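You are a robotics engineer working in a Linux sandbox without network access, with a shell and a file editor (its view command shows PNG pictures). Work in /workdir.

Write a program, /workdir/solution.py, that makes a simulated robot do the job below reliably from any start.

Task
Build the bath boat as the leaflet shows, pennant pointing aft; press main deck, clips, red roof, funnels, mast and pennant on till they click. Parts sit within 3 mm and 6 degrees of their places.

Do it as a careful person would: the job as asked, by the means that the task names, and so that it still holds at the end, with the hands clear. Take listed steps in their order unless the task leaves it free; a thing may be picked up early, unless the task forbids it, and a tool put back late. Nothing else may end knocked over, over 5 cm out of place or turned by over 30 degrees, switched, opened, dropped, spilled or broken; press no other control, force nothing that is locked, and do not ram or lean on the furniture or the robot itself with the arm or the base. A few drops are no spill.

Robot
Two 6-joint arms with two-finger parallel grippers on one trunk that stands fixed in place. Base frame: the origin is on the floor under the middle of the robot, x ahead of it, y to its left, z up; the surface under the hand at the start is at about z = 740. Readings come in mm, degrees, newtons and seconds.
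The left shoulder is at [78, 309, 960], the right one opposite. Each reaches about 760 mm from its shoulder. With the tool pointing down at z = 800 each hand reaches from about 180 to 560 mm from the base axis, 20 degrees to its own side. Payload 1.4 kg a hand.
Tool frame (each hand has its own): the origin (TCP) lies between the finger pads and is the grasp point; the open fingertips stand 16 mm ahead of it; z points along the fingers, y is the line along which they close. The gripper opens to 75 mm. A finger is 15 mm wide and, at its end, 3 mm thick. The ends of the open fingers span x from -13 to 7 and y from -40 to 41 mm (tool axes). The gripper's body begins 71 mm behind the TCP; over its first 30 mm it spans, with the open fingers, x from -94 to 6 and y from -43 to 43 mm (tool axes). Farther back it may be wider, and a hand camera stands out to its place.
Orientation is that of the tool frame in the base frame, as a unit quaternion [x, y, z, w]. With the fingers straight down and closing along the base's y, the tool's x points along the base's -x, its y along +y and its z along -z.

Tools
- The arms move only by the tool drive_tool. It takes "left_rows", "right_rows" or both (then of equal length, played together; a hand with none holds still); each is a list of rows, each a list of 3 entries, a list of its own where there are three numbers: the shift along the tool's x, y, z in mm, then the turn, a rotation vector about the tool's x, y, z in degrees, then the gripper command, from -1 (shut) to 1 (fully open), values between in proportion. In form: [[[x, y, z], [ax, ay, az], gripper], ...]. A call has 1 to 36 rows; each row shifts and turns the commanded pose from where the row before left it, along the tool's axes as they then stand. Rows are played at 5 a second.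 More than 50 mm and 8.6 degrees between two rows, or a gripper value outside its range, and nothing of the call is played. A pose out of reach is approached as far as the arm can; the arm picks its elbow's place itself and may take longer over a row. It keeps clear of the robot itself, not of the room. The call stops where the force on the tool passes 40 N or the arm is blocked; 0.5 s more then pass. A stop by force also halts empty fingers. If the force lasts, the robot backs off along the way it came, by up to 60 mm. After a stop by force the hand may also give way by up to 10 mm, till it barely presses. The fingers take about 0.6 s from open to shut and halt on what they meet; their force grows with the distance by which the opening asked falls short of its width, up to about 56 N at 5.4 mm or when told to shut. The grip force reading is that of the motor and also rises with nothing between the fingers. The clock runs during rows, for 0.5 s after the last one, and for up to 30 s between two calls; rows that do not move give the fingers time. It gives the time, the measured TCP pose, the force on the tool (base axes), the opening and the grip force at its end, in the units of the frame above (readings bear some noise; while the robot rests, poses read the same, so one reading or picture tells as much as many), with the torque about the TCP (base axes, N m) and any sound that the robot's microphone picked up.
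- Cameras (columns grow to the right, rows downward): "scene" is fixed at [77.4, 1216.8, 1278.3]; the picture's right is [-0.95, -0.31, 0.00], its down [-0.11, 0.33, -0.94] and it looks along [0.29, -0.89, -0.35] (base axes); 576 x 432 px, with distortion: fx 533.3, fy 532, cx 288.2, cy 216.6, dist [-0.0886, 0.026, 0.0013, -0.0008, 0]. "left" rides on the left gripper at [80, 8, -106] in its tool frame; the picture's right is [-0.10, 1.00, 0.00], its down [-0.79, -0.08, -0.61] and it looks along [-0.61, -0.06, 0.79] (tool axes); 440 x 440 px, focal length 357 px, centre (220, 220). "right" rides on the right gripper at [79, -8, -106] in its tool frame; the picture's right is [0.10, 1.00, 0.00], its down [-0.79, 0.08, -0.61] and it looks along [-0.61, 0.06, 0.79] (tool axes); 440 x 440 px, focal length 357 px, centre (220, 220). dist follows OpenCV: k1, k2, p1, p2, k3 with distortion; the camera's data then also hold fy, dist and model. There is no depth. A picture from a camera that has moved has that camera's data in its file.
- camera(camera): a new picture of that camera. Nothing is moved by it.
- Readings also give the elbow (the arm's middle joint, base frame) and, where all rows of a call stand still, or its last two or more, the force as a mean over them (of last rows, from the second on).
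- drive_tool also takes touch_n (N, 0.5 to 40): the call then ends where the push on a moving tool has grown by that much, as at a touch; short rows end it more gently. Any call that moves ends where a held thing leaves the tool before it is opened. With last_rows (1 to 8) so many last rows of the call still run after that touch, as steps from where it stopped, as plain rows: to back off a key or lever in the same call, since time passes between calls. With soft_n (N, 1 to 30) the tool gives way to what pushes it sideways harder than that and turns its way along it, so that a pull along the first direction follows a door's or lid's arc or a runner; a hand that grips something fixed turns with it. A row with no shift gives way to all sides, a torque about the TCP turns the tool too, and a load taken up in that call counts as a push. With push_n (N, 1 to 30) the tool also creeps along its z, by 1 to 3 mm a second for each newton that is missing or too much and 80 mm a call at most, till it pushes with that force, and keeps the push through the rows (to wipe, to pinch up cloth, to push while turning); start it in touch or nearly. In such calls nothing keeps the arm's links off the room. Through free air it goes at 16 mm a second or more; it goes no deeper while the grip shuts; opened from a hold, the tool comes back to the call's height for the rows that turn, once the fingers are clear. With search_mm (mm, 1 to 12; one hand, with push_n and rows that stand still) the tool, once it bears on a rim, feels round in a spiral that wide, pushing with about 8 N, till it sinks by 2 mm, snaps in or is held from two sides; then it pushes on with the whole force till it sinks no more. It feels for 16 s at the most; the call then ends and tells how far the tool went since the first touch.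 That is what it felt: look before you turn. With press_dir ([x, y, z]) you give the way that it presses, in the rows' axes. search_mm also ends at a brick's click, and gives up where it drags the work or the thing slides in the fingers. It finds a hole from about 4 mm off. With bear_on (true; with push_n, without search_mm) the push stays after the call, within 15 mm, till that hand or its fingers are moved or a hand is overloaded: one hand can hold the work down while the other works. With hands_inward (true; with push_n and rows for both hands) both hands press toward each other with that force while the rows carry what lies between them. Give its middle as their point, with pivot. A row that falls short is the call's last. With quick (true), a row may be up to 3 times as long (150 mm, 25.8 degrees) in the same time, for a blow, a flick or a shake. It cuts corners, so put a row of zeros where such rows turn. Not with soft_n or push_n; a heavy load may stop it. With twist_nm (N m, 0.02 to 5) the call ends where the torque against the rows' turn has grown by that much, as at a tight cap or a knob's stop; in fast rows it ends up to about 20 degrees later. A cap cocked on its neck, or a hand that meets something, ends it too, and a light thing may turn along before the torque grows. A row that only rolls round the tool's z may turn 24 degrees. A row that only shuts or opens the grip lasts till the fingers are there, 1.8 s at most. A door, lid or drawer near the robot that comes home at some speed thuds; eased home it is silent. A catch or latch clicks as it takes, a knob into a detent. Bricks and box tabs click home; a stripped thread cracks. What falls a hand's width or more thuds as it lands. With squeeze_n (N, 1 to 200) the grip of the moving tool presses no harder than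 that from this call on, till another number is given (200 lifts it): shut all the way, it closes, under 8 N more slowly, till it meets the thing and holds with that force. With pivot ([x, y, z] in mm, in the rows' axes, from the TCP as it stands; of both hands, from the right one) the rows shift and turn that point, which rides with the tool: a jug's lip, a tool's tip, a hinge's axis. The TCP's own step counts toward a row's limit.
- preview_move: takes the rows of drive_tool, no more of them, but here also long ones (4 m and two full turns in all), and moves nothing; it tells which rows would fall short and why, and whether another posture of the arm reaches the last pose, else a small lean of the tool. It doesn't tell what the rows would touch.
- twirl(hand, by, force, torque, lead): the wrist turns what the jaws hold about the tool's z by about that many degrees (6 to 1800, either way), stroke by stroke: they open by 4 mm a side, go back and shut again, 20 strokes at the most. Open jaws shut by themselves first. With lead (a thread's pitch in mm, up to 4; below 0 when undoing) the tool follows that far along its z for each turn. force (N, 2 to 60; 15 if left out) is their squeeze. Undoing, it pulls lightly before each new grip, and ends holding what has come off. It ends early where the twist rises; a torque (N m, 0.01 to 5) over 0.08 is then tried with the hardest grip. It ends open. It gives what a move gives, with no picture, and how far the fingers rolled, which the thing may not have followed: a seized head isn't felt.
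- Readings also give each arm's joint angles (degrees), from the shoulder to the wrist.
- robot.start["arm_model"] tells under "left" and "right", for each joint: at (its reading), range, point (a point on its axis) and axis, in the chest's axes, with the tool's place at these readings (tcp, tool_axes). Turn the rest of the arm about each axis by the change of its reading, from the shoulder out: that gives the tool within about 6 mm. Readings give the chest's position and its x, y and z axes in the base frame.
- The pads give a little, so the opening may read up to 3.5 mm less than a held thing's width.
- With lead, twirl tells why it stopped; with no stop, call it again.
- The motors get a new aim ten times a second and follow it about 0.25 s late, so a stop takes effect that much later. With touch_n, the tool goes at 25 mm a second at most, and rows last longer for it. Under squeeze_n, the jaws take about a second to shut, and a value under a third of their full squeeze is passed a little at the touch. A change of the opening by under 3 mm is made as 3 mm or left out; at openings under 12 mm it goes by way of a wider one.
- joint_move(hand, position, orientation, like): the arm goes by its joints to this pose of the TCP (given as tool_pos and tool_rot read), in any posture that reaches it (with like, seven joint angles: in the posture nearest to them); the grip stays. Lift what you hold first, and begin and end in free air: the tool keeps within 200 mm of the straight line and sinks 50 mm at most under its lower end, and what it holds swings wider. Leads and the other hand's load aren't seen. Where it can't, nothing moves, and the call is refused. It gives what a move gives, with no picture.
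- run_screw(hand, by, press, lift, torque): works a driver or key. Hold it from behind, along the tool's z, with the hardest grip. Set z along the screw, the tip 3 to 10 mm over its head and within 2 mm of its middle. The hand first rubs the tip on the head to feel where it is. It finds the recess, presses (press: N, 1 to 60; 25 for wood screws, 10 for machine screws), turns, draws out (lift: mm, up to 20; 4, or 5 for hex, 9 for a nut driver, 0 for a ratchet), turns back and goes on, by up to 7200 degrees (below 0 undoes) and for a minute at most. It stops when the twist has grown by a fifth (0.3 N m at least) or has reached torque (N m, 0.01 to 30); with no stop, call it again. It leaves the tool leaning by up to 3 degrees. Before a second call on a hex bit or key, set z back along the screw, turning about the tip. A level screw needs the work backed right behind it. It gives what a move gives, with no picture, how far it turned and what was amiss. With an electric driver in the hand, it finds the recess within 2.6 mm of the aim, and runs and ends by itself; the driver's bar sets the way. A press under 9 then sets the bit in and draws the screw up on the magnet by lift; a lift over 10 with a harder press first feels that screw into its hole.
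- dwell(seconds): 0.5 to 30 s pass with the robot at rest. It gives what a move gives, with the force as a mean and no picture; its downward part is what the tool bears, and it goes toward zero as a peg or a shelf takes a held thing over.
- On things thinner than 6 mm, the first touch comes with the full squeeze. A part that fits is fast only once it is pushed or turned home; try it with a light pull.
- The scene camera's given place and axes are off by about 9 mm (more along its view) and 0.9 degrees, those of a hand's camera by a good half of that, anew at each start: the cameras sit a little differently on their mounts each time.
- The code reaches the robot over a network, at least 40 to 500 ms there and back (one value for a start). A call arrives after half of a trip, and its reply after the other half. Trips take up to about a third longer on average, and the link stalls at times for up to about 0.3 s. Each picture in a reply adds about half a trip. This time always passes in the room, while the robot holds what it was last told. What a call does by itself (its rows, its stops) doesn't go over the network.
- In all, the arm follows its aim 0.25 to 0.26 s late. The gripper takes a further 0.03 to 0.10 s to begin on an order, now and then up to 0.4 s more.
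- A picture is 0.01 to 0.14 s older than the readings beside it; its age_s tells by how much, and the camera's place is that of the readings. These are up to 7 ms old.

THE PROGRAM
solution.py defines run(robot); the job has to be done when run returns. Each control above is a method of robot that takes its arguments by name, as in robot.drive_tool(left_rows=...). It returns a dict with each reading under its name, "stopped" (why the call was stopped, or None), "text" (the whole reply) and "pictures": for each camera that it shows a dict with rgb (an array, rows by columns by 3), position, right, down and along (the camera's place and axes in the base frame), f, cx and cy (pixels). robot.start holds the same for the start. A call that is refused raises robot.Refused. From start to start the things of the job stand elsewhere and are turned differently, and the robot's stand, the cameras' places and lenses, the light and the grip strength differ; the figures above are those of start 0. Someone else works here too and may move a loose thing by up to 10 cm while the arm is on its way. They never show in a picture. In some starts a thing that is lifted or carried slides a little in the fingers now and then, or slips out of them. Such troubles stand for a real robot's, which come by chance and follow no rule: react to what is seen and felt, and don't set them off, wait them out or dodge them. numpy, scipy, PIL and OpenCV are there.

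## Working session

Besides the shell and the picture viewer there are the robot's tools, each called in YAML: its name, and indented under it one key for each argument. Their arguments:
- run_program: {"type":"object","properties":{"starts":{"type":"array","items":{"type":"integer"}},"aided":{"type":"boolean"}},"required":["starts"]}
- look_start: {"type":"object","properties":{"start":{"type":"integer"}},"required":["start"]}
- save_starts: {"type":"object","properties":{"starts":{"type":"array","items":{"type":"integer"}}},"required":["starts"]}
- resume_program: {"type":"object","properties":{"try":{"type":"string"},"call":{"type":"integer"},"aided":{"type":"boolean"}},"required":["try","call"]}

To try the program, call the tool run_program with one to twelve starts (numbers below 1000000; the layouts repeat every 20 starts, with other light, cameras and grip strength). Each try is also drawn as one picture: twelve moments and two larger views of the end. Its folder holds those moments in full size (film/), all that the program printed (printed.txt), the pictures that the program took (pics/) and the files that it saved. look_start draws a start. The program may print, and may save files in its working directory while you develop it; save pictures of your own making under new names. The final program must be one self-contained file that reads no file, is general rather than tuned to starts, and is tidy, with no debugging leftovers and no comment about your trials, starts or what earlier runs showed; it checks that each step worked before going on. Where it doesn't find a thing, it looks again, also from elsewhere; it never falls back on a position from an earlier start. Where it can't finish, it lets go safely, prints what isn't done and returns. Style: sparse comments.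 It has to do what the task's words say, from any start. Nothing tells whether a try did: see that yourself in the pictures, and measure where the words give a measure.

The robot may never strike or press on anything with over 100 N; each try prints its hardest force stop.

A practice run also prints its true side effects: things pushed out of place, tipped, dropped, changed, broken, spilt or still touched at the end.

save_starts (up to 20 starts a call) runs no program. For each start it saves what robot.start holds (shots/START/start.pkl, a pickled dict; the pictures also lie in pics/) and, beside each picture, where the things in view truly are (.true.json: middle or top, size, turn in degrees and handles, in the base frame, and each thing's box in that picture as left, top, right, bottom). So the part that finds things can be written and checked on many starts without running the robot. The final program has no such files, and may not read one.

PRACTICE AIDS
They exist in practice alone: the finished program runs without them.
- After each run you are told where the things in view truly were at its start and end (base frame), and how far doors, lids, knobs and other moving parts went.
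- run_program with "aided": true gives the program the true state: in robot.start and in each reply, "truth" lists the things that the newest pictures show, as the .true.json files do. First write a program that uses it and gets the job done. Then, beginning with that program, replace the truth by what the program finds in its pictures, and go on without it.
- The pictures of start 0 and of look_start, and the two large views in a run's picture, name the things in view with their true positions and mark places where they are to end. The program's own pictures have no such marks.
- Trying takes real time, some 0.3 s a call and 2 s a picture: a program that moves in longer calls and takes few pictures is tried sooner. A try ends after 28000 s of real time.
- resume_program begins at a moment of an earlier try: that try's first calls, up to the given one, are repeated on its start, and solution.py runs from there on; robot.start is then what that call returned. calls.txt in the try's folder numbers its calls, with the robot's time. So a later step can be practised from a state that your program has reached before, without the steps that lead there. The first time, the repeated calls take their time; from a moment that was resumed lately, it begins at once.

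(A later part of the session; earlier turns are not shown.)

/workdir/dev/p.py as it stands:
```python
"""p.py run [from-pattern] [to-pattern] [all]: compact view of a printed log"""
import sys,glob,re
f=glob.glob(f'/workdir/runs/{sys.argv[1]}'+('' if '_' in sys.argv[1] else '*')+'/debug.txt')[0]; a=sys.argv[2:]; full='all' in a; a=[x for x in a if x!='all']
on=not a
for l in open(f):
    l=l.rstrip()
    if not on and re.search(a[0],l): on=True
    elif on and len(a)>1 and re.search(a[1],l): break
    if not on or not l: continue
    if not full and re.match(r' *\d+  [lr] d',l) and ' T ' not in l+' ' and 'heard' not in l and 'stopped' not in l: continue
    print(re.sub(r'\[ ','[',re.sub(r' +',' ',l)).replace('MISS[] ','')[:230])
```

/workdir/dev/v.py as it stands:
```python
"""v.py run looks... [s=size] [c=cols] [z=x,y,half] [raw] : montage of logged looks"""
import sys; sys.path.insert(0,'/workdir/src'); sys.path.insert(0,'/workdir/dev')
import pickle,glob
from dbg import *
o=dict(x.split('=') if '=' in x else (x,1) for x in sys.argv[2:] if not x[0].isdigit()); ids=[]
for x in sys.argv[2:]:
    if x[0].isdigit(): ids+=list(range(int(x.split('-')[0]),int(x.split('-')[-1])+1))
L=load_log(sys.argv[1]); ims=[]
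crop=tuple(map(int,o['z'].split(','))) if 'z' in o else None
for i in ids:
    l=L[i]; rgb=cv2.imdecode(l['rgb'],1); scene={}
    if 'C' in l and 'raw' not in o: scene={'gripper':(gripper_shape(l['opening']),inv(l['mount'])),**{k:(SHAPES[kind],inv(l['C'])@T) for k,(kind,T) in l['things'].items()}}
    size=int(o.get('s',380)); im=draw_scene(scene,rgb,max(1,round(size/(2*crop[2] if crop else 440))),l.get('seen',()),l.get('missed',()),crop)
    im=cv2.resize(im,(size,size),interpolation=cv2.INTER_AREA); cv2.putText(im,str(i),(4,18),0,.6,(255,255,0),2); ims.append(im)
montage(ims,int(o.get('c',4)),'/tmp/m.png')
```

```bash
cd /workdir; ls runs | tail -12; for s in 12 15 16; do echo "#### $s"; python3 dev/p.py 027_start$s '===== port clip' '===== starb|PLACED port' | head -48; done
```

```text
024_start4
024_start7
025_start7
026_start7
027_start11
027_start12
027_start13
027_start14
027_start15
027_start16
027_start17
027_start8
#### 12
===== port clip call 149 t 232.8
 grasp clip 5 left yaw -69 pitch 10 spin 0 at [0. 3.5 10. ] gap 0.9 cost 6.2 thing [514.2 371.2 747. ] -159.4 tilt 0 0.3s
 152 LOOK#52+ l cabin:98 clip:79 clip:73 MOVED['clip 6[6.8 7.3 0. ]', 'clip 5[8.5 11.4 -0. ]'] 1.2s
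!!!!! 152 Trouble: the clip is not where it was
===== port clip call 152 t 237.5
 grasp clip 6 left yaw 1 pitch 10 spin 0 at [0. 3.5 10. ] gap 0.9 cost 8.0 thing [523.3 322.8 747. ] -88.6 tilt 0 0.4s
 155 LOOK#54+ l clip:39 cabin:81 clip:69 1.0s
 158 LOOK#55 l clip:39 clip:74 1.1s
 161 LOOK#56 l clip:89 clip:40 slip[-2.1 -0. 0.6 0.4 -2.4 0.6] 0.7s
 163 LOOK#57 r hull:63 deck:50 green:60 1.1s
 165 LOOK#58 r hull:61 deck:46 funne:58 green:61 funne:55 crown:87 1.2s
 168 r d[-0.7 -1. -7.4] e[-1. -1.1 6. ] F[-1 -1 17] o0.0 T
 170 LOOK#59 l clip:69 hull:71 wheel:83 rel [4.4 0.8 43.2 0.1 -0.3 -0.6] 1.2s
 172 LOOK#60 l clip:78 hull:65 wheel:84 clip:55 rel [0.3 3.2 14. -0.1 -0.1 -0.1] MOVED['clip 5[-117.3 -120.1 0.1]'] 1.2s
 177 l d[-0.2 0.3 -8.6] e[-0.2 -0.1 -0.2] F[0 0 1] o24.6 T rel [-0.6 2.4 2.3 -0. -0. -0. ]
 182 l d[-1. 1. -3.7] e[-1. 0.9 3.5] F[2 0 10] o24.6 T rel [-0.7 -1. 0.5 0.2 -0.2 -0. ]
 183 LOOK#61 l clip:91 hull:58 wheel:57 clip:61 rel [-0. -1. 0.6 0.3 -0.4 0.3] 1.5s
 184 l d[-0.1 -0. -0.5] e[0.6 -0.8 4.3] F[-2 1 10] o24.6 T rel [0. -1.3 0. 0.1 -0.4 0.2]
 185 l d[-0.1 0.2 -0.5] e[1. -1. 5.5] F[2 -1 15] o24.6 T rel [-0.2 -1.3 -0.5 0.2 -0.4 0.2]
 186 l d[-0.6 -0.2 -0.3] e[1.1 -1.6 6.9] F[0 0 17] o24.6 T rel [-0.1 -1.7 -0.7 0.6 -0.3 0.1]
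 187 l d[-0.2 0.1 -1. ] e[1.4 -1.8 7.6] F[1 0 20] o24.6 T rel [-0.3 -1.9 -1.7 0.7 -0.3 0.1]
 188 l d[-0.2 0.6 -0.3] e[1.8 -1.7 8.9] F[0 0 24] o24.6 T rel [-1. -2.1 -2. 0.7 -0.2 0.2]
 189 l d[-0.3 0.1 -0.4] e[2.1 -2. 10.2] F[-1 1 26] o24.6 T rel [-1.1 -2.6 -2.4 0.4 -0.3 0.2]
 190 l d[-1.3 0.6 -1.4] e[1.4 -1.8 10.5] F[-1 0 27] o24.6 T rel [-1.7 -4. -3.8 0. -0.2 0.2]
 191 l d[-0.5 0.3 -0.8] e[1.5 -1.9 11.3] F[-1 1 27] o24.6 T rel [-2.1 -4.6 -4.6 -0.1 -0.1 0.2]
 192 l d[-1.1 0.9 -2.1] e[1. -1.4 10.9] F[0 -1 29] o24.6 T rel [-3.1 -5.6 -6.7 0. -0.1 0.2]
 193 l d[4.1 -2.8 6.2] e[-1. 0.2 3.6] F[0 1 11] o24.6 T rel [-0.1 -1.3 -0.5 0.6 -0.3 0. ]
 194 l d[0.2 0.5 -1.7] e F[0 0 7] o39.8 T
 197 LOOK#62 l hull:72 wheel:65 clip:49 clip:78 own[-0. -2.3 -0.2 -0.2 -0.5 -0.1] 0.9s
 grasp NONE clip 6 [395.2 171.4 773.9]
!!!!! 197 Trouble: there is no way to press on the port clip
===== port clip call 198 t 302.3
 grasp NONE clip 6 [395.2 171.4 773.9]
 202 LOOK#64+ l hull:70 wheel:66 clip:79 clip:56 MOVED['clip 5[74.7 2.5 0. ]'] own[0. -2.9 0.2 -1.4 -0.9 -0.2] 1.8s
!!!!! 202 Trouble: there is no way to grip the clip
===== port clip call 202 t 307.4
 grasp NONE clip 6 [394.7 171. 774.3]
 204 LOOK#65 l hull:68 wheel:66 clip:81 clip:53 own[0. -3.1 0.3 -2.4 -1. -0.2] 1.1s
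!!!!! 204 Trouble: there is no way to grip the clip
===== port clip call 204 t 311.3
 grasp NONE clip 6 [394.4 171.3 774.4]
 206 LOOK#66 l hull:71 wheel:66 clip:81 clip:53 own[0. -3.3 0.3 -3.3 -1. -0.1] 1.0s
!!!!! 206 Trouble: there is no way to grip the clip
===== port clip call 206 t 314.1
 grasp NONE clip 6 [394. 171.1 774.4]
 208 LOOK#67 l hull:70 deck:39 wheel:66 clip:79 clip:54 own[0. -3.5 0.4 -4. -1.1 -0.2] 0.9s
!!!!! 208 Trouble: there is no way to grip the clip
===== port clip call 208 t 317.0
#### 15
===== port clip call 156 t 202.5
 grasp clip 6 left yaw 0 pitch 10 spin 0 at [0. 3.5 10. ] gap 1.3 cost 5.7 thing [525.6 384.7 746.9] -90.3 tilt 0 0.3s
 158 LOOK#52 l cabin:82 clip:81 clip:87 0.5s
 161 LOOK#53 l cabin:88 clip:79 clip:82 0.2s
 164 LOOK#54 l clip:92 cabin:87 clip:82 slip[-0.3 -0. -0.1 -0.1 -0.7 0.1] 0.2s
 166 LOOK#55 r hull:65 deck:75 sun:75 green:72 0.6s
 168 LOOK#56 r hull:67 deck:76 funne:94 sun:94 green:73 crown:92 funne:96 0.7s
 170 r d[-0.2 -0.9 -8. ] e[0.2 -1.2 6.9] F[0 0 17] o0.0 T
 172 LOOK#57 l clip:91 hull:76 deck:60 wheel:84 clip:68 rel [1.6 1.1 43.1 0.4 -0.2 -0.2] 0.5s
 174 LOOK#58 l clip:91 hull:73 deck:63 wheel:87 rel [-1.2 1.8 15.5 0.4 0. -0.1] 0.5s
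 177 l d[1. 0.6 -8.2] e[1. 0.3 0.3] F[-1 0 1] o25.1 T rel [-0.8 3.5 2.8 0.4 0. 0.4]
 183 l d[-0.3 1. -4.4] e[-0.3 1. 3.2] F[-2 1 8] o25.1 T rel [-1.1 -1.2 0.2 -0.4 0.2 0.2]
 184 LOOK#59 l clip:95 hull:70 deck:66 wheel:73 rel [-0.4 -2.2 0.6 -0.3 -0.1 0.3] 0.6s
 185 l d[-0.2 0.6 -0.6] e[2.1 -1.8 4.6] F[2 -1 12] o25.1 T rel [-1.1 -2.3 0.1 -0.1 0. 0.3]
 186 l d[-0.4 0.1 -0.8] e[3. -2.8 5.5] F[0 -1 16] o25.1 T rel [-1.3 -2.6 -0.8 0. 0.2 0.3]
 187 l d[0.4 0.5 -0.2] e[4.6 -3.4 7.1] F[-1 0 19] o25.1 T rel [-1.9 -2.2 -1. -0.1 0.3 0.3]
 188 l d[-0.7 0.5 -0.6] e[5.1 -4. 8.2] F[1 -2 23] o25.1 T rel [-2.5 -2.9 -1.6 0. 0.4 0.4]
 189 l d[-0.5 0.1 -0.5] e[5.9 -5. 9.4] F[0 0 23] o25.1 T rel [-2.6 -3.4 -2.1 -0.2 0.4 0.3]
 190 l d[-1.6 1. -1.2] e[5.5 -5.2 9.9] F[0 0 26] o25.1 T rel [-3.7 -5.1 -3.3 -0.4 0.6 0.5]
 191 l d[-0.9 -0.7 -1.2] e[5.9 -7.1 10.4] F[0 0 27] o25.1 T rel [-3.1 -6. -4.5 -0.7 0.8 0.2]
 192 l d[-0.4 0.5 -1.3] e[6.8 -7.7 10.8] F[2 -1 28] o25.1 T rel [-3.7 -6.3 -5.8 -0.4 0.9 0.4]
 193 l d[4.3 -3.3 5.7] e[-0.6 -0.2 3.2] F[-2 1 9] o25.1 T rel [-0.1 -2. -0.1 -0.3 0.4 0.1]
 194 l d[-0.7 1.6 -0.5] e F[1 1 9] o38.9 T
 197 LOOK#60 l hull:74 deck:66 wheel:75 clip:86 own[-0.3 -2.9 -0.2 -5.4 -0.6 -0.2] 0.5s
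 201 LOOK#61 l hull:71 deck:68 wheel:67 clip:84 own[-0.3 -3.8 0.5 -7.2 -0.5 -0.1] 0.6s
 204 LOOK#62 r hull:92 deck:80 wheel:64 cabin:90 clip:67 clip:55 own[-0.5 -4.7 1.7 -7.8 -0.3 0.2] 0.8s
!!!!! 204 Trouble: the port clip does not sit right
===== port clip call 204 t 267.2
 grasp NONE clip 6 [395.8 173.6 776.2]
 207 LOOK#63 l hull:78 deck:70 wheel:67 clip:80 sun:88 funne:91 own[-0.5 -4.9 1.7 -8.6 -0. 0.3] 0.6s
!!!!! 207 Trouble: there is no way to grip the clip
===== port clip call 207 t 275.5
 grasp NONE clip 6 [395.9 173.6 776.2]
 209 LOOK#64 l hull:79 deck:70 wheel:71 clip:78 sun:93 funne:96 clip:79 MOVED['clip 5[-39.8 -57.7 0.1]'] own[-0.6 -5.1 1.7 -9.1 0.1 0.3] 0.6s
!!!!! 209 Trouble: there is no way to grip the clip
===== port clip call 209 t 277.9
 grasp NONE clip 6 [395.9 173.8 776.2]
 211 LOOK#65 l hull:79 deck:69 wheel:74 clip:75 sun:93 clip:72 funne:96 own[-0.6 -5.2 1.8 -9.5 0.1 0.4] 0.5s
!!!!! 211 Trouble: there is no way to grip the clip
===== port clip call 211 t 280.2
 grasp NONE clip 6 [395.9 173.9 776.2]
 213 LOOK#66 l hull:81 deck:69 wheel:72 clip:76 sun:94 clip:74 funne:97 own[-0.6 -5.3 1.8 -9.7 0.2 0.4] 0.5s
!!!!! 213 Trouble: there is no way to grip the clip
===== port clip call 213 t 282.3
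 grasp NONE clip 6 [395.9 173.9 776.2]
 215 LOOK#67 l hull:80 deck:70 wheel:75 clip:82 sun:94 clip:74 funne:97 own[-0.6 -5.3 1.8 -10. 0.3 0.5] 0.6s
!!!!! 215 Trouble: there is no way to grip the clip
===== port clip call 215 t 284.5
#### 16
===== port clip call 163 t 236.3
 grasp clip 5 left yaw 0 pitch 10 spin 0 at [0. 3.5 10. ] gap 1.3 cost 5.6 thing [516.4 383.9 746.9] -89.8 tilt 0 0.3s
 165 LOOK#55 l cabin:85 clip:85 clip:88 0.2s
 167 LOOK#56 l cabin:81 clip:87 clip:87 0.2s
 170 LOOK#57 l cabin:80 clip:84 clip:85 0.3s
 174 LOOK#58 l clip:92 cabin:84 clip:86 0.3s
 176 LOOK#59 r hull:75 deck:73 sun:60 green:72 funne:92 crown:94 crown:94 0.6s
 178 LOOK#60 r hull:77 deck:71 funne:92 crown:92 green:80 0.5s
 182 r d[-1.3 -0.1 -5.4] e[-1.3 0.1 7.3] F[-1 -2 16] o0.0 T
 184 LOOK#61 l clip:92 hull:83 deck:77 wheel:83 clip:67 0.4s
 186 LOOK#62 l clip:92 hull:74 deck:80 wheel:90 clip:76 rel [0.4 0.5 30. 0.1 0.2 -0. ] 0.4s
 188 LOOK#63 l clip:92 hull:74 deck:77 wheel:90 rel [1.1 2. 12.3 -0.1 -0.2 -0.2] 0.4s
 192 l d[0.5 -0.2 -6.9] e[0.4 -0.4 0.1] F[0 0 1] o24.9 T rel [0.1 3.1 2.7 0. -0.1 -0.1]
 198 l d[-0.5 -0.1 -3.8] e[-0.5 -0.1 3.2] F[2 1 9] o24.9 T rel [0.3 -1.6 0.2 0. 0.2 -0.2]
 199 LOOK#64 l clip:96 hull:62 deck:73 wheel:66 rel [-0.1 -1.6 -0.2 0.1 0.1 0.2] 0.6s
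 200 l d[-0.5 0. 0.3] e[-0.2 0.1 4.4] F[2 0 12] o24.9 T rel [-0.2 -2.2 0.1 0.1 0.2 0.3]
 201 l d[-0.2 0.2 -0.6] e[-0.2 0.2 5.5] F[2 0 16] o24.9 T rel [-0.4 -2.4 -0.5 0.1 0.2 0.3]
 202 l d[-0.1 -0. -0.4] e[-0.2 0.2 6.8] F[1 1 19] o24.9 T rel [-0.4 -2.5 -0.9 0.1 0.2 0.3]
 203 l d[0.1 0.3 -0.1] e[0.1 0.4 8.3] F[1 1 22] o24.9 T rel [-0.7 -2.4 -1. 0.1 0.2 0.3]
 204 l d[-0.2 0.2 -0.4] e[0.1 0.6 9.5] F[0 0 25] o24.9 T rel [-0.8 -2.5 -1.5 0.3 0. 0.2]
 205 l d[-1.5 0.1 -1.3] e[-1.3 0.7 10.2] F[-1 2 27] o24.9 T rel [-1.1 -4.4 -2.7 -0.6 0.3 0.1]
 206 l d[-0.3 0.6 -0.7] e[-1.4 1.2 11.2] F[-1 1 27] o24.9 T rel [-1.7 -4.7 -3.4 -0.7 0.4 0.2]
 207 l d[-1. 0.2 -1.6] e[-2.2 1.4 11.3] F[0 0 29] o24.9 T rel [-1.9 -5.7 -5.1 -0.8 0.4 0.2]
 208 l d[-0.4 0.1 -1. ] e[-2.4 1.4 12. ] F[0 0 30] o24.9 T rel [-2.1 -6.2 -6.1 -0.9 0.5 0.2]
 209 l d[-0. -0.1 -0.3] e[-2.2 1.2 13.3] F[-2 2 31] o24.9 T rel [-2. -6.2 -6.4 -0.9 0.5 0.2]
 210 l d[-0.2 0.1 -0.5] e[-2.2 1.3 14.5] F[0 1 35] o24.9 T rel [-2.1 -6.4 -6.9 -0.8 0.5 0.2]
 211 l d[4.7 -1.6 7. ] e[0.4 0.2 3.8] F[0 1 11] o24.9 T rel [-0.2 -1.3 0.1 -0.2 0.2 0.2]
 212 l d[-0.4 2.3 -0.9] e F[0 2 8] o38.9 T
 216 LOOK#65 l hull:79 deck:79 wheel:73 clip:88 clip:68 own[-0.1 -3.8 -0. -7.6 0.1 0.5] 0.4s
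 221 LOOK#66 l hull:80 deck:78 wheel:76 clip:90 own[-0.3 -4.3 0.1 -8.9 1.1 1. ] 0.4s
 224 LOOK#67 r hull:90 deck:75 wheel:59 cabin:87 clip:70 clip:54 own[-0.4 -4.9 0.6 -6.4 0. 1.2] 0.6s
!!!!! 224 Trouble: the port clip does not sit right
===== port clip call 224 t 321.7
 grasp NONE clip 5 [394.9 178.8 775.6]
 227 LOOK#68 l hull:84 deck:74 wheel:69 clip:87 sun:91 funne:88 wheel:71 own[-0.3 -3.9 0.5 -4.6 1.1 0.9] 0.7s
!!!!! 227 Trouble: there is no way to grip the clip
===== port clip call 227 t 330.4
 grasp NONE clip 5 [396.4 179.1 775.5]
 229 LOOK#69 l hull:84 deck:76 wheel:70 clip:83 sun:94 funne:89 wheel:77 own[-0.4 -4. 0.7 -4.7 1.1 1. ] 0.7s
!!!!! 229 Trouble: there is no way to grip the clip
===== port clip call 229 t 333.2
 grasp NONE clip 5 [396.4 179.3 775.6]
 231 LOOK#70 l hull:84 deck:73 wheel:71 clip:81 sun:94 funne:86 wheel:79 own[-0.3 -3.9 0.6 -4.4 1.2 1. ] 0.7s
!!!!! 231 Trouble: there is no way to grip the clip
===== port clip call 231 t 336.0
 grasp NONE clip 5 [396.6 179.3 775.6]
 233 LOOK#71 l hull:84 deck:74 wheel:73 clip:87 sun:93 funne:87 wheel:85 own[-0.2 -3.9 0.5 -4.3 1. 0.9] 0.7s
!!!!! 233 Trouble: there is no way to grip the clip
```

```bash
cd /workdir; for s in 11 13 14; do echo "#### $s"; python3 dev/p.py 027_start$s '===== port clip' '===== cabin' all | grep -E 'rel|grasp|PLACED|own' | cut -c1-170 | awk 'NR<=44'; done
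```

```text
#### 11
 grasp clip 5 left yaw 0 pitch 10 spin 0 at [0. 3.5 10. ] gap 1.0 cost 5.8 thing [511.5 378.5 746.8] -89.5 tilt 0 0.3s
 192 LOOK#58 r hull:64 deck:59 green:72 crown:93 1.2s
 194 LOOK#59 r hull:59 deck:54 funne:38 crown:80 1.1s
 197 l d[-105.2 -206.5 45.3] e[1. -1.9 1.5] F[4 -1 0] o25.0 rel [1.5 1.7 45.3 0.2 -0.1 -0. ]
 198 LOOK#60 l clip:85 hull:77 deck:72 wheel:93 clip:75 rel [2.6 2.4 44.2 0.3 -0.2 -0.2] 0.4s
 199 l d[1.7 2.8 -29.7] e[1.1 0.1 0.8] F[0 0 2] o25.0 rel [-0.3 4. 14.4 0.5 -0.1 0.4]
 200 LOOK#61 l clip:85 hull:72 deck:69 wheel:94 rel [0.2 3.9 15. 0.5 -0.4 0.2] 0.6s
 201 l d[-1.7 0.4 -3.3] e[-0.9 0.1 -0.3] F[0 0 1] o25.0 rel [-0.3 2.2 11.7 0.6 -0.2 0.1]
 202 l d[-0.4 0.4 -1.1] e[-0.6 0.6 -0.4] F[0 0 2] o25.0 rel [-0.7 1.8 10.6 0.6 -0.3 0.2]
 203 l d[1.1 -0.3 0.8] e[0.5 0.1 0.7] F[-3 1 1] o25.0 rel [-0.4 2.7 11.4 0.1 -0.1 0.3]
 204 l d[-1. -0.4 -1.4] e[-0.9 -0.1 -0.9] F[2 0 1] o25.0 rel [-0.1 1.6 10. 0. -0.1 0.2]
 205 l d[0.9 0.2 0.5] e[0.3 0.3 -0. ] F[-3 1 0] o25.0 rel [-0.3 2.6 10.5 0.1 -0.1 0.3]
 206 l d[0.1 -0.2 -7.6] e[0.1 -0.3 0.3] F[0 0 1] o25.0 T rel [-0.1 2.7 2.8 0. -0.1 0.2]
 207 l d[-1.5 0. -0.1] e[0.4 0.1 -0.6] F[5 -2 -1] o25.0 rel [-0.1 1.2 2.7 0. -0.2 0.2]
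 208 l d[-0.3 0.1 0.3] e[0.5 0.2 -0.2] F[3 -1 0] o25.0 rel [-0.2 0.9 3. 0. -0.2 0.3]
 209 l d[-0.1 -1. 0.1] e[0.5 -0.8 -0.2] F[3 -1 0] o25.0 rel [0.8 0.8 3.1 0.1 -0.2 0.2]
 210 l d[-0.1 0.5 0.5] e[0.5 -0. 0.2] F[3 -1 -1] o25.0 rel [0.3 0.8 3.6 0.4 -0.3 0.2]
 211 l d[0. 0. 0.] e[0.6 -0.2 0.1] F[3 -1 0] o25.0 rel [0.3 0.8 3.6 0.4 -0.3 0.2]
 212 l d[-0.8 -0.5 -2.7] e[-0.8 -0.5 3.9] F[1 0 10] o25.0 T rel [0.8 0.1 0.9 0.6 -0.3 0.2]
 213 LOOK#62 l clip:95 hull:71 deck:72 wheel:62 rel [0.3 0.6 1.6 0.8 -0.5 0.4] 0.6s
 214 l d[-0.3 0.3 -0.3] e[2.6 -1.1 5.7] F[-1 0 11] o25.0 T rel [-0.1 0.4 1.3 0.8 -0.4 0.4]
 215 l d[-0.3 0.2 -0.7] e[3.4 -1.5 6.8] F[-1 0 16] o25.0 T rel [-0.3 0. 0.5 0.8 -0.4 0.4]
 216 l d[-0.4 -0.4 -0.3] e[4.2 -2.4 8.2] F[2 -1 19] o25.0 T rel [0.1 -0.4 0.2 0.8 -0.3 0.3]
 217 l d[-0. 0. -0.3] e[5.3 -3. 9.6] F[0 0 20] o25.0 T rel [-0. -0.6 -0.2 0.5 -0.2 0.3]
 218 l d[-0. 0. -1.3] e[6.5 -3.5 10.2] F[0 1 22] o25.0 T rel [-0.1 -0.6 -1.4 0.5 -0. 0.3] {'heard': 'snap'}
 219 l d[1.7 0.7 2.4] e[0.7 0.7 1.6] F[2 -2 4] o25.0 T rel [-0.7 1.1 1. 0.5 -0.2 0.4]
 223 LOOK#63 l hull:71 deck:78 wheel:72 clip:93 clip:58 own[0.3 0.4 0.5 -0.2 -0. 0.3] 0.9s
 PLACED port clip [0.3 0.4 0.5 -0.2 -0. 0.3] click True hull [363.6 47.2 739.8] -90.1
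 grasp clip 6 left yaw 1 pitch 10 spin 0 at [0. 0. 10.] gap 1.3 cost 5.2 thing [511. 318.5 746.7] -89.2 tilt 0 0.2s
 237 LOOK#67 r hull:63 deck:59 green:74 crown:97 1.0s
 239 LOOK#68 r hull:59 deck:55 funne:46 crown:86 1.0s
 242 l d[-184. -141.7 44.2] e[2. 2.4 1.5] F[4 -1 0] o25.0 rel [-1.9 2.4 45.2 -0.2 -0.3 0.1]
 243 LOOK#69 l clip:88 hull:73 deck:79 wheel:62 clip:83 rel [-2.1 2.1 45.2 0.2 -0.3 0.2] 0.5s
 244 l d[-5.7 -3.4 -30.5] e[-1.5 -1.2 1.5] F[0 0 2] o25.0 rel [1.2 -3.8 14.7 -0.1 -0. 0. ]
 245 LOOK#70 l clip:86 hull:70 deck:73 wheel:58 clip:85 rel [0.3 -2.9 14.8 0.2 -0.1 0.2] 0.6s
 246 l d[-0.4 -0.7 -3.1] e[-0.7 -0.8 -0.3] F[-1 1 0] o25.0 rel [1. -3.4 11.7 0.2 -0.1 0.2]
 247 l d[0.6 0.4 -1. ] e[-0. -0.3 -0.3] F[-1 0 2] o25.0 rel [0.6 -2.8 10.7 0.2 -0.1 0.3]
 248 l d[0. 0.1 0.1] e[-0.2 -0.3 0.1] F[-2 0 0] o25.0 rel [0.5 -2.8 10.8 0.2 -0.1 0.3]
 249 l d[0.8 0.7 0.1] e[0.6 0.4 0.1] F[0 0 0] o25.0 rel [-0.1 -2. 10.9 0.3 -0.1 0.4]
 250 l d[-0.8 0.4 -0.6] e[-0.5 0.5 -0.5] F[2 -1 -1] o25.0 rel [-0.5 -2.8 10.3 0.2 -0.1 0.3]
 251 l d[0.2 -0.2 -6.6] e[0.3 -0.1 1.2] F[0 0 1] o25.0 T rel [-0.3 -2.6 3.7 0.3 -0.1 0.2]
 252 l d[0.9 0.6 -0.1] e[-1. 0.8 0. ] F[-4 1 1] o25.0 rel [-0.9 -1.8 3.6 0.2 0. 0.3]
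 253 l d[0.3 -0.2 0. ] e[-1. 0.5 0. ] F[-3 1 0] o25.0 rel [-0.8 -1.6 3.6 -0.1 0.1 0.2]
 254 l d[0.2 -0. 0.1] e[-0.9 0.5 0.1] F[-3 1 1] o25.0 rel [-0.8 -1.5 3.7 -0.3 0.3 0.2]
#### 13
 grasp clip 5 left yaw 1 pitch 10 spin 0 at [0. 3.5 10. ] gap 1.3 cost 5.7 thing [525. 384.9 746.9] -88.7 tilt 0 0.3s
 170 LOOK#52 r hull:66 deck:71 funne:83 crown:79 green:94 0.7s
 175 l d[-126. -206.9 44.5] e[1.1 0.9 1.1] F[3 0 -2] o25.1 rel [-1.1 1.6 45. 0.2 -0.1 -0.3]
 176 LOOK#53 l clip:92 hull:76 deck:67 wheel:91 clip:69 rel [-0.7 2.1 44.7 0.4 -0. -0.4] 0.4s
 177 l d[1.3 -0.4 -31.3] e[0.6 0.2 0.3] F[-3 0 1] o25.1 rel [-0.2 3. 13.4 -0.2 -0.1 0.1]
 178 LOOK#54 l clip:92 hull:73 deck:71 wheel:90 clip:76 rel [0.4 2.8 14. 0. -0.1 -0. ] 0.5s
 179 l d[-0.3 0.7 -2.3] e[-0.1 0.4 0.1] F[-2 1 0] o25.1 rel [-0.4 2.5 11.8 0. -0.1 0. ]
 180 l d[-0.3 -0.2 -0.5] e[-0.3 0.1 0.2] F[-2 1 0] o25.1 rel [-0.2 2.2 11.3 -0.1 -0.1 0. ]
 181 l d[-0.5 -0. -9.4] e[-0.6 -0.2 -0.5] F[0 0 3] o25.1 T rel [-0.2 1.7 1.8 -0. -0.2 0.2]
 182 l d[-0.8 -0.5 0.4] e[0.4 -0.3 -0.7] F[3 -2 1] o25.1 rel [0.3 1. 2.2 0.1 -0.3 0.1]
 183 l d[-0.2 -0.8 -0. ] e[0.5 -1. -0.9] F[4 -1 1] o25.1 rel [1.1 0.8 2.2 0.3 -0.4 0.1]
 184 l d[-0.1 0.5 1.3] e[0.5 -0.3 0.4] F[4 0 -1] o25.1 rel [0.6 0.8 3.5 0.4 -0.4 0.1]
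 185 l d[-0.1 0.1 -0.4] e[0.5 -0.3 -0.4] F[3 -1 -1] o25.1 rel [0.5 0.7 3.1 0.4 -0.4 0.1]
 186 l d[0.1 0.7 -0. ] e[0.6 0.3 -0.3] F[3 0 -1] o25.1 rel [-0.2 0.9 3.1 0.6 -0.4 0.2]
 187 l d[-0.3 0.4 -2.1] e[-0.3 0.4 3.9] F[3 -1 10] o25.1 T rel [-0.6 0.7 0.9 0.7 -0.4 0.2]
 188 LOOK#55 l clip:94 hull:60 deck:70 wheel:52 clip:59 rel [0.4 0.8 1.3 0.9 -0.7 0.4] 1.4s
 189 l d[-0.5 -0.1 -0.3] e[2.7 -2.2 5.2] F[-1 0 10] o25.1 T rel [0.3 0.2 1. 0.7 -0.4 0.3]
 190 l d[-0.1 -0.3 -0.4] e[3.8 -3.2 6.5] F[2 0 15] o25.1 T rel [0.6 0.1 0.6 0.6 -0.4 0.3]
 191 l d[-0.3 -0.2 -0.4] e[4.7 -4.1 7.7] F[-1 1 17] o25.1 T rel [0.7 -0.2 0.1 0.7 -0.3 0.4]
 192 l d[-0. 1.3 -0.4] e[5.9 -3.6 8.9] F[-1 0 20] o25.1 T rel [-0.7 -0.3 -0.3 0.4 -0.2 0.5]
 193 l d[0.3 0.3 -1. ] e[7.5 -4. 9.7] F[0 -1 21] o25.1 T rel [-0.9 0.2 -1.3 0.8 -0.2 0.6] {'heard': 'snap'}
 194 l d[1.3 -0.1 2. ] e[0.8 0.4 1.3] F[1 -2 2] o25.1 T rel [-0.7 1.5 0.7 0.9 -0.3 0.7]
 198 LOOK#56 l hull:69 deck:65 wheel:52 clip:95 clip:69 own[-0.1 0.3 0.5 -0.2 -0.1 0.2] 1.0s
 PLACED port clip [-0.1 0.3 0.5 -0.2 -0.1 0.2] click True hull [360.8 47.7 740.4] -88.6
 grasp clip 6 left yaw 2 pitch 10 spin 0 at [0. 0. 10.] gap 1.4 cost 5.5 thing [527.3 324.3 746.8] -88.4 tilt 1 0.2s
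 214 LOOK#61 r hull:66 deck:72 funne:75 green:93 crown:93 0.7s
 218 l d[-207.1 -150.9 39.8] e[0.9 -1.6 -0.7] F[2 -1 0] o25.1 rel [1.5 1.2 42.9 0.3 0.2 0.2]
 219 LOOK#62 l clip:86 hull:80 deck:81 wheel:55 clip:89 sun:95 rel [1.6 1.2 42.7 0.5 0.2 0. ] 0.4s
 220 l d[-3. 1.3 -28.1] e[0.4 -0.1 1.3] F[-1 0 2] o25.1 rel [0.1 -1.9 14.5 0. 0.1 0.2]
 221 LOOK#63 l clip:84 hull:75 deck:76 wheel:61 clip:90 rel [0.1 -1.7 14.6 -0. 0.1 0.1] 0.5s
 222 l d[-1.2 -0.1 -2.8] e[-0.6 -0.2 -0.1] F[1 0 1] o25.1 rel [0.2 -3. 11.8 -0.3 0.1 0.1]
 223 l d[0.2 -0.4 -1.5] e[-0.1 -0.5 -0.7] F[0 0 1] o25.1 rel [0.6 -2.8 10.3 -0.3 0.1 -0. ]
 224 l d[0.1 0.3 0.1] e[-0.1 -0.1 -0.1] F[2 -1 1] o25.1 rel [0.3 -2.7 10.4 -0.3 0.1 0.1]
 225 l d[-0.2 0.4 -7.3] e[-0.2 0.4 0.6] F[-1 0 2] o25.1 T rel [-0.2 -2.8 3.1 -0.2 0.1 0.1]
 226 l d[1. 0.6 0.3] e[-1. 0.7 0. ] F[-3 0 1] o25.1 rel [-0.8 -1.9 3.4 -0.4 0.1 0.2]
 227 l d[0.2 -0. 0.1] e[-1.1 0.5 0.1] F[-2 0 0] o25.1 rel [-0.7 -1.7 3.5 -0.5 0.1 0.2]
 228 l d[0.2 -0.1 0.1] e[-1. 0.4 0.1] F[-4 0 1] o25.1 rel [-0.7 -1.7 3.6 -0.9 0.2 0.1]
 229 l d[0.1 0.2 -0.2] e[-1.1 0.7 -0.1] F[-4 1 1] o25.1 rel [-0.9 -1.7 3.4 -1.1 0.2 0.3]
 230 l d[-0.1 -0.4 -0. ] e[-1.4 0.4 -0.1] F[3 -2 0] o25.1 rel [-0.4 -1.5 3.5 -0.3 -0.1 -0.1]
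 231 l d[-0.4 0.4 -1.6] e[-0.4 0.4 4.8] F[-2 0 19] o25.1 T rel [-0.8 -1.9 1.9 -0.4 -0.1 -0.1]
 232 LOOK#64 l clip:85 hull:76 deck:80 wheel:75 clip:94 rel [0.2 -0.3 2.5 -0.2 -0.2 -0.3] 0.5s
 233 l d[-0.1 0.4 -0.2] e[3.8 -2. 5.2] F[-3 1 20] o25.1 T rel [-0.4 -0.5 2.3 -0.4 0.1 -0.5]
 234 l d[-0.6 0.7 -1.4] e[4.6 -2.2 5. ] F[-3 0 24] o25.1 T rel [-1.1 -1.1 1. -0.6 0.1 -0.4] {'heard': 'snap'}
 235 l d[0.5 -0.6 1.1] e[0.8 0.1 2.6] F[0 -1 11] o25.1 T rel [-0.4 -0.4 2.1 -0.2 -0.1 -0.4]
#### 14
 grasp clip 5 left yaw 0 pitch 10 spin 0 at [0. 3.5 10. ] gap 1.3 cost 5.8 thing [528.6 386.2 746.8] -90.4 tilt 0 0.3s
 162 LOOK#55 r hull:64 deck:73 funne:82 sun:84 crown:93 green:92 0.9s
 166 l d[-131.8 -216.3 42.1] e[-1. -0. 0.5] F[4 -1 -2] o25.0 rel [0.7 -1. 44.3 -0.2 -0.5 -0.5]
 167 LOOK#56 l clip:89 hull:77 deck:67 wheel:71 clip:66 rel [2.5 -0.8 44.1 -0. -0.8 -0.9] 0.5s
 168 l d[4.3 2.7 -29.4] e[0.9 -0.2 1.5] F[-1 0 2] o25.0 rel [-0.5 3.7 14.8 0.1 0.1 0.3]
 169 LOOK#57 l clip:88 hull:75 deck:69 wheel:84 clip:58 rel [0.5 3.7 14.9 0.2 -0.1 -0. ] 0.8s
 170 l d[-0.7 0.5 -3.1] e[0.2 -0. -0.2] F[0 -1 0] o25.0 rel [-0. 3. 11.8 0.2 -0.1 -0. ]
 171 l d[-0.8 0.4 -1.2] e[-0.4 0.4 -0.4] F[-1 0 0] o25.0 rel [-0.5 2.3 10.6 0.2 0. -0. ]
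 172 l d[0.3 -1. 0.5] e[0.2 -0.7 0.5] F[-1 2 1] o25.0 rel [0.6 2.6 11.1 0.2 -0.1 -0. ]
 173 l d[-0.8 0.4 -0.7] e[-0.7 -0.1 -0.4] F[0 0 0] o25.0 rel [0.2 1.8 10.4 0.2 -0.1 -0. ]
 174 l d[0.4 0.4 0.1] e[-0.1 0.2 -0.1] F[-1 1 -1] o25.0 rel [-0.2 2.2 10.5 0.2 -0.1 0.1]
 175 l d[0. -0.2 -7.5] e[-0. -0.4 0.5] F[0 0 1] o25.0 T rel [-0. 2.2 3.1 0.1 -0.1 0.1]
 176 l d[-0.6 -0.3 -0.5] e[1. -0.2 -0.8] F[5 -2 1] o25.0 rel [0.2 1.7 2.6 0.2 -0.1 0.2]
 177 l d[-0.1 -0.2 1. ] e[1.1 -0.3 0.4] F[4 -1 -2] o25.0 rel [0.4 1.6 3.6 0.4 -0.2 0.2]
 178 l d[-0.3 -0.4 0. ] e[0.9 -0.7 0. ] F[3 0 0] o25.0 rel [0.8 1.5 3.6 0.8 -0.3 0. ]
 179 l d[-0.1 0.4 -0.2] e[1. -0.1 -0.2] F[3 0 -1] o25.0 rel [0.4 1.4 3.4 0.9 -0.3 0.2]
 180 l d[-0.4 -0.1 -0. ] e[0.6 -0.4 -0.1] F[4 -1 -1] o25.0 rel [0.5 1.1 3.3 1.1 -0.4 0.2]
 181 l d[0.1 0.1 -2.6] e[0.1 0.1 3.8] F[-2 1 9] o25.0 T rel [0.4 1.2 0.8 1.1 -0.4 0.2]
 182 LOOK#58 l clip:89 hull:58 deck:74 wheel:73 clip:55 rel [0.1 0.7 1.3 1.2 -0.6 0.6] 1.5s
 183 l d[0.1 0.1 -0.5] e[3. -1.9 5.2] F[1 0 11] o25.0 T rel [-0. 0.8 0.8 1. -0.3 0.6]
 184 l d[-0.5 0.7 -0.2] e[3.5 -2.1 6.7] F[0 0 13] o25.0 T rel [-0.7 0.3 0.6 1. -0.3 0.6]
 185 l d[-0. 0.8 -0.7] e[4.6 -2.2 7.7] F[2 -1 18] o25.0 T rel [-1.6 0.3 -0.1 1.1 -0.3 0.7]
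 186 l d[-0.5 -0.5 -0.4] e[5.1 -3.6 9. ] F[0 0 20] o25.0 T rel [-1.2 -0.4 -0.5 0.9 -0.1 0.7]
 187 l d[-1.1 0.9 -0.8] e[5. -3.7 9.9] F[1 -1 22] o25.0 T rel [-2.2 -1.5 -1.3 0.9 0.1 0.6]
 188 l d[-0. -0.2 -1.3] e[6.1 -4.8 10.2] F[1 0 23] o25.0 T rel [-2. -1.5 -2.7 0.9 0.1 0.5] {'heard': 'snap'}
 189 l d[2.3 -1.7 3.2] e[0.5 0.4 1.2] F[-1 0 0] o25.0 T rel [-0.1 0.8 0.5 1.1 -0.4 0.5]
 193 LOOK#59 l hull:76 deck:78 wheel:72 clip:82 clip:61 own[0.2 0.4 0.4 -0.1 -0.1 0.4] 1.0s
 PLACED port clip [0.2 0.4 0.4 -0.1 -0.1 0.4] click True hull [359.7 42.5 740.5] -89.0
 grasp clip 6 left yaw 0 pitch 10 spin 0 at [0. 0. 10.] gap 1.3 cost 5.6 thing [527.5 325.2 746.9] -89.7 tilt 0 0.2s
 209 LOOK#64 r hull:61 deck:76 funne:89 sun:90 crown:91 green:91 0.7s
 212 l d[-210.8 -155.9 43.5] e[-1.4 -0.1 0.8] F[4 -1 -1] o25.0 rel [-0. -1. 44.5 0.2 -0.3 -0.4]
 213 LOOK#65 l clip:90 hull:77 deck:79 wheel:81 clip:80 rel [-0.2 -1.9 44.3 0.1 -0.3 -0.4] 0.5s
 214 l d[0.8 -0.8 -30.1] e[0.9 -0.4 1. ] F[0 2 2] o25.0 rel [0.5 -1.2 14.2 -0.1 -0.2 -0.1]
 215 LOOK#66 l clip:84 hull:79 deck:73 wheel:78 clip:89 rel [0.3 -1.5 14. -0.2 -0.3 -0.1] 0.5s
 216 l d[-0.9 0.2 -2.4] e[-0.1 0. -0.1] F[0 1 0] o25.0 rel [0.1 -2.3 11.6 -0.2 -0.3 -0.2]
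 217 l d[0.5 -0.7 -9.3] e[0.5 -0.7 -0.2] F[0 0 3] o25.0 T rel [0.8 -1.7 2.3 -0.1 -0.3 -0.2]
 218 l d[0.5 -0.2 0.4] e[-0.7 -0.8 -0.4] F[0 1 1] o25.0 rel [0.9 -1.1 2.8 0.2 -0.1 0.2]
 219 l d[0.4 1. 0.2] e[-0.4 0.4 -0.3] F[0 0 0] o25.0 rel [-0.1 -0.8 3. 0. -0.1 0.2]
 220 l d[0.3 0.5 0.1] e[-0.2 0.6 -0.3] F[-2 0 0] o25.0 rel [-0.7 -0.5 3.1 0. -0. 0.3]
 221 l d[-0.2 -0.5 1.1] e[-0.5 -0. 0.8] F[-2 0 0] o25.0 rel [-0.2 -0.7 4.2 -0.2 0. 0.2]
 222 l d[0.2 0.4 -1.1] e[-0.3 0.5 -0.6] F[-2 1 -1] o25.0 rel [-0.6 -0.5 3.1 -0.2 0.1 0.3]
 223 l d[-0.6 -0.2 -1.8] e[-0.6 -0.2 4.3] F[-1 0 15] o25.0 T rel [-0.4 -1.2 1.3 -0.3 0.1 0.2]
 224 LOOK#67 l clip:88 hull:70 deck:76 wheel:64 clip:84 rel [0.1 0.1 1.9 -0.4 0.1 -0.1] 0.6s
 225 l d[0.3 0.9 -0.3] e[2.6 -2.5 4.4] F[-1 0 15] o25.0 T rel [-0.8 0.4 1.6 -0.4 0.2 -0.1]
```

```bash
cd /workdir; python3 dev/v.py 027_start15 58 59 60 62 s=520 c=2 raw
```

```text
(no output)
```

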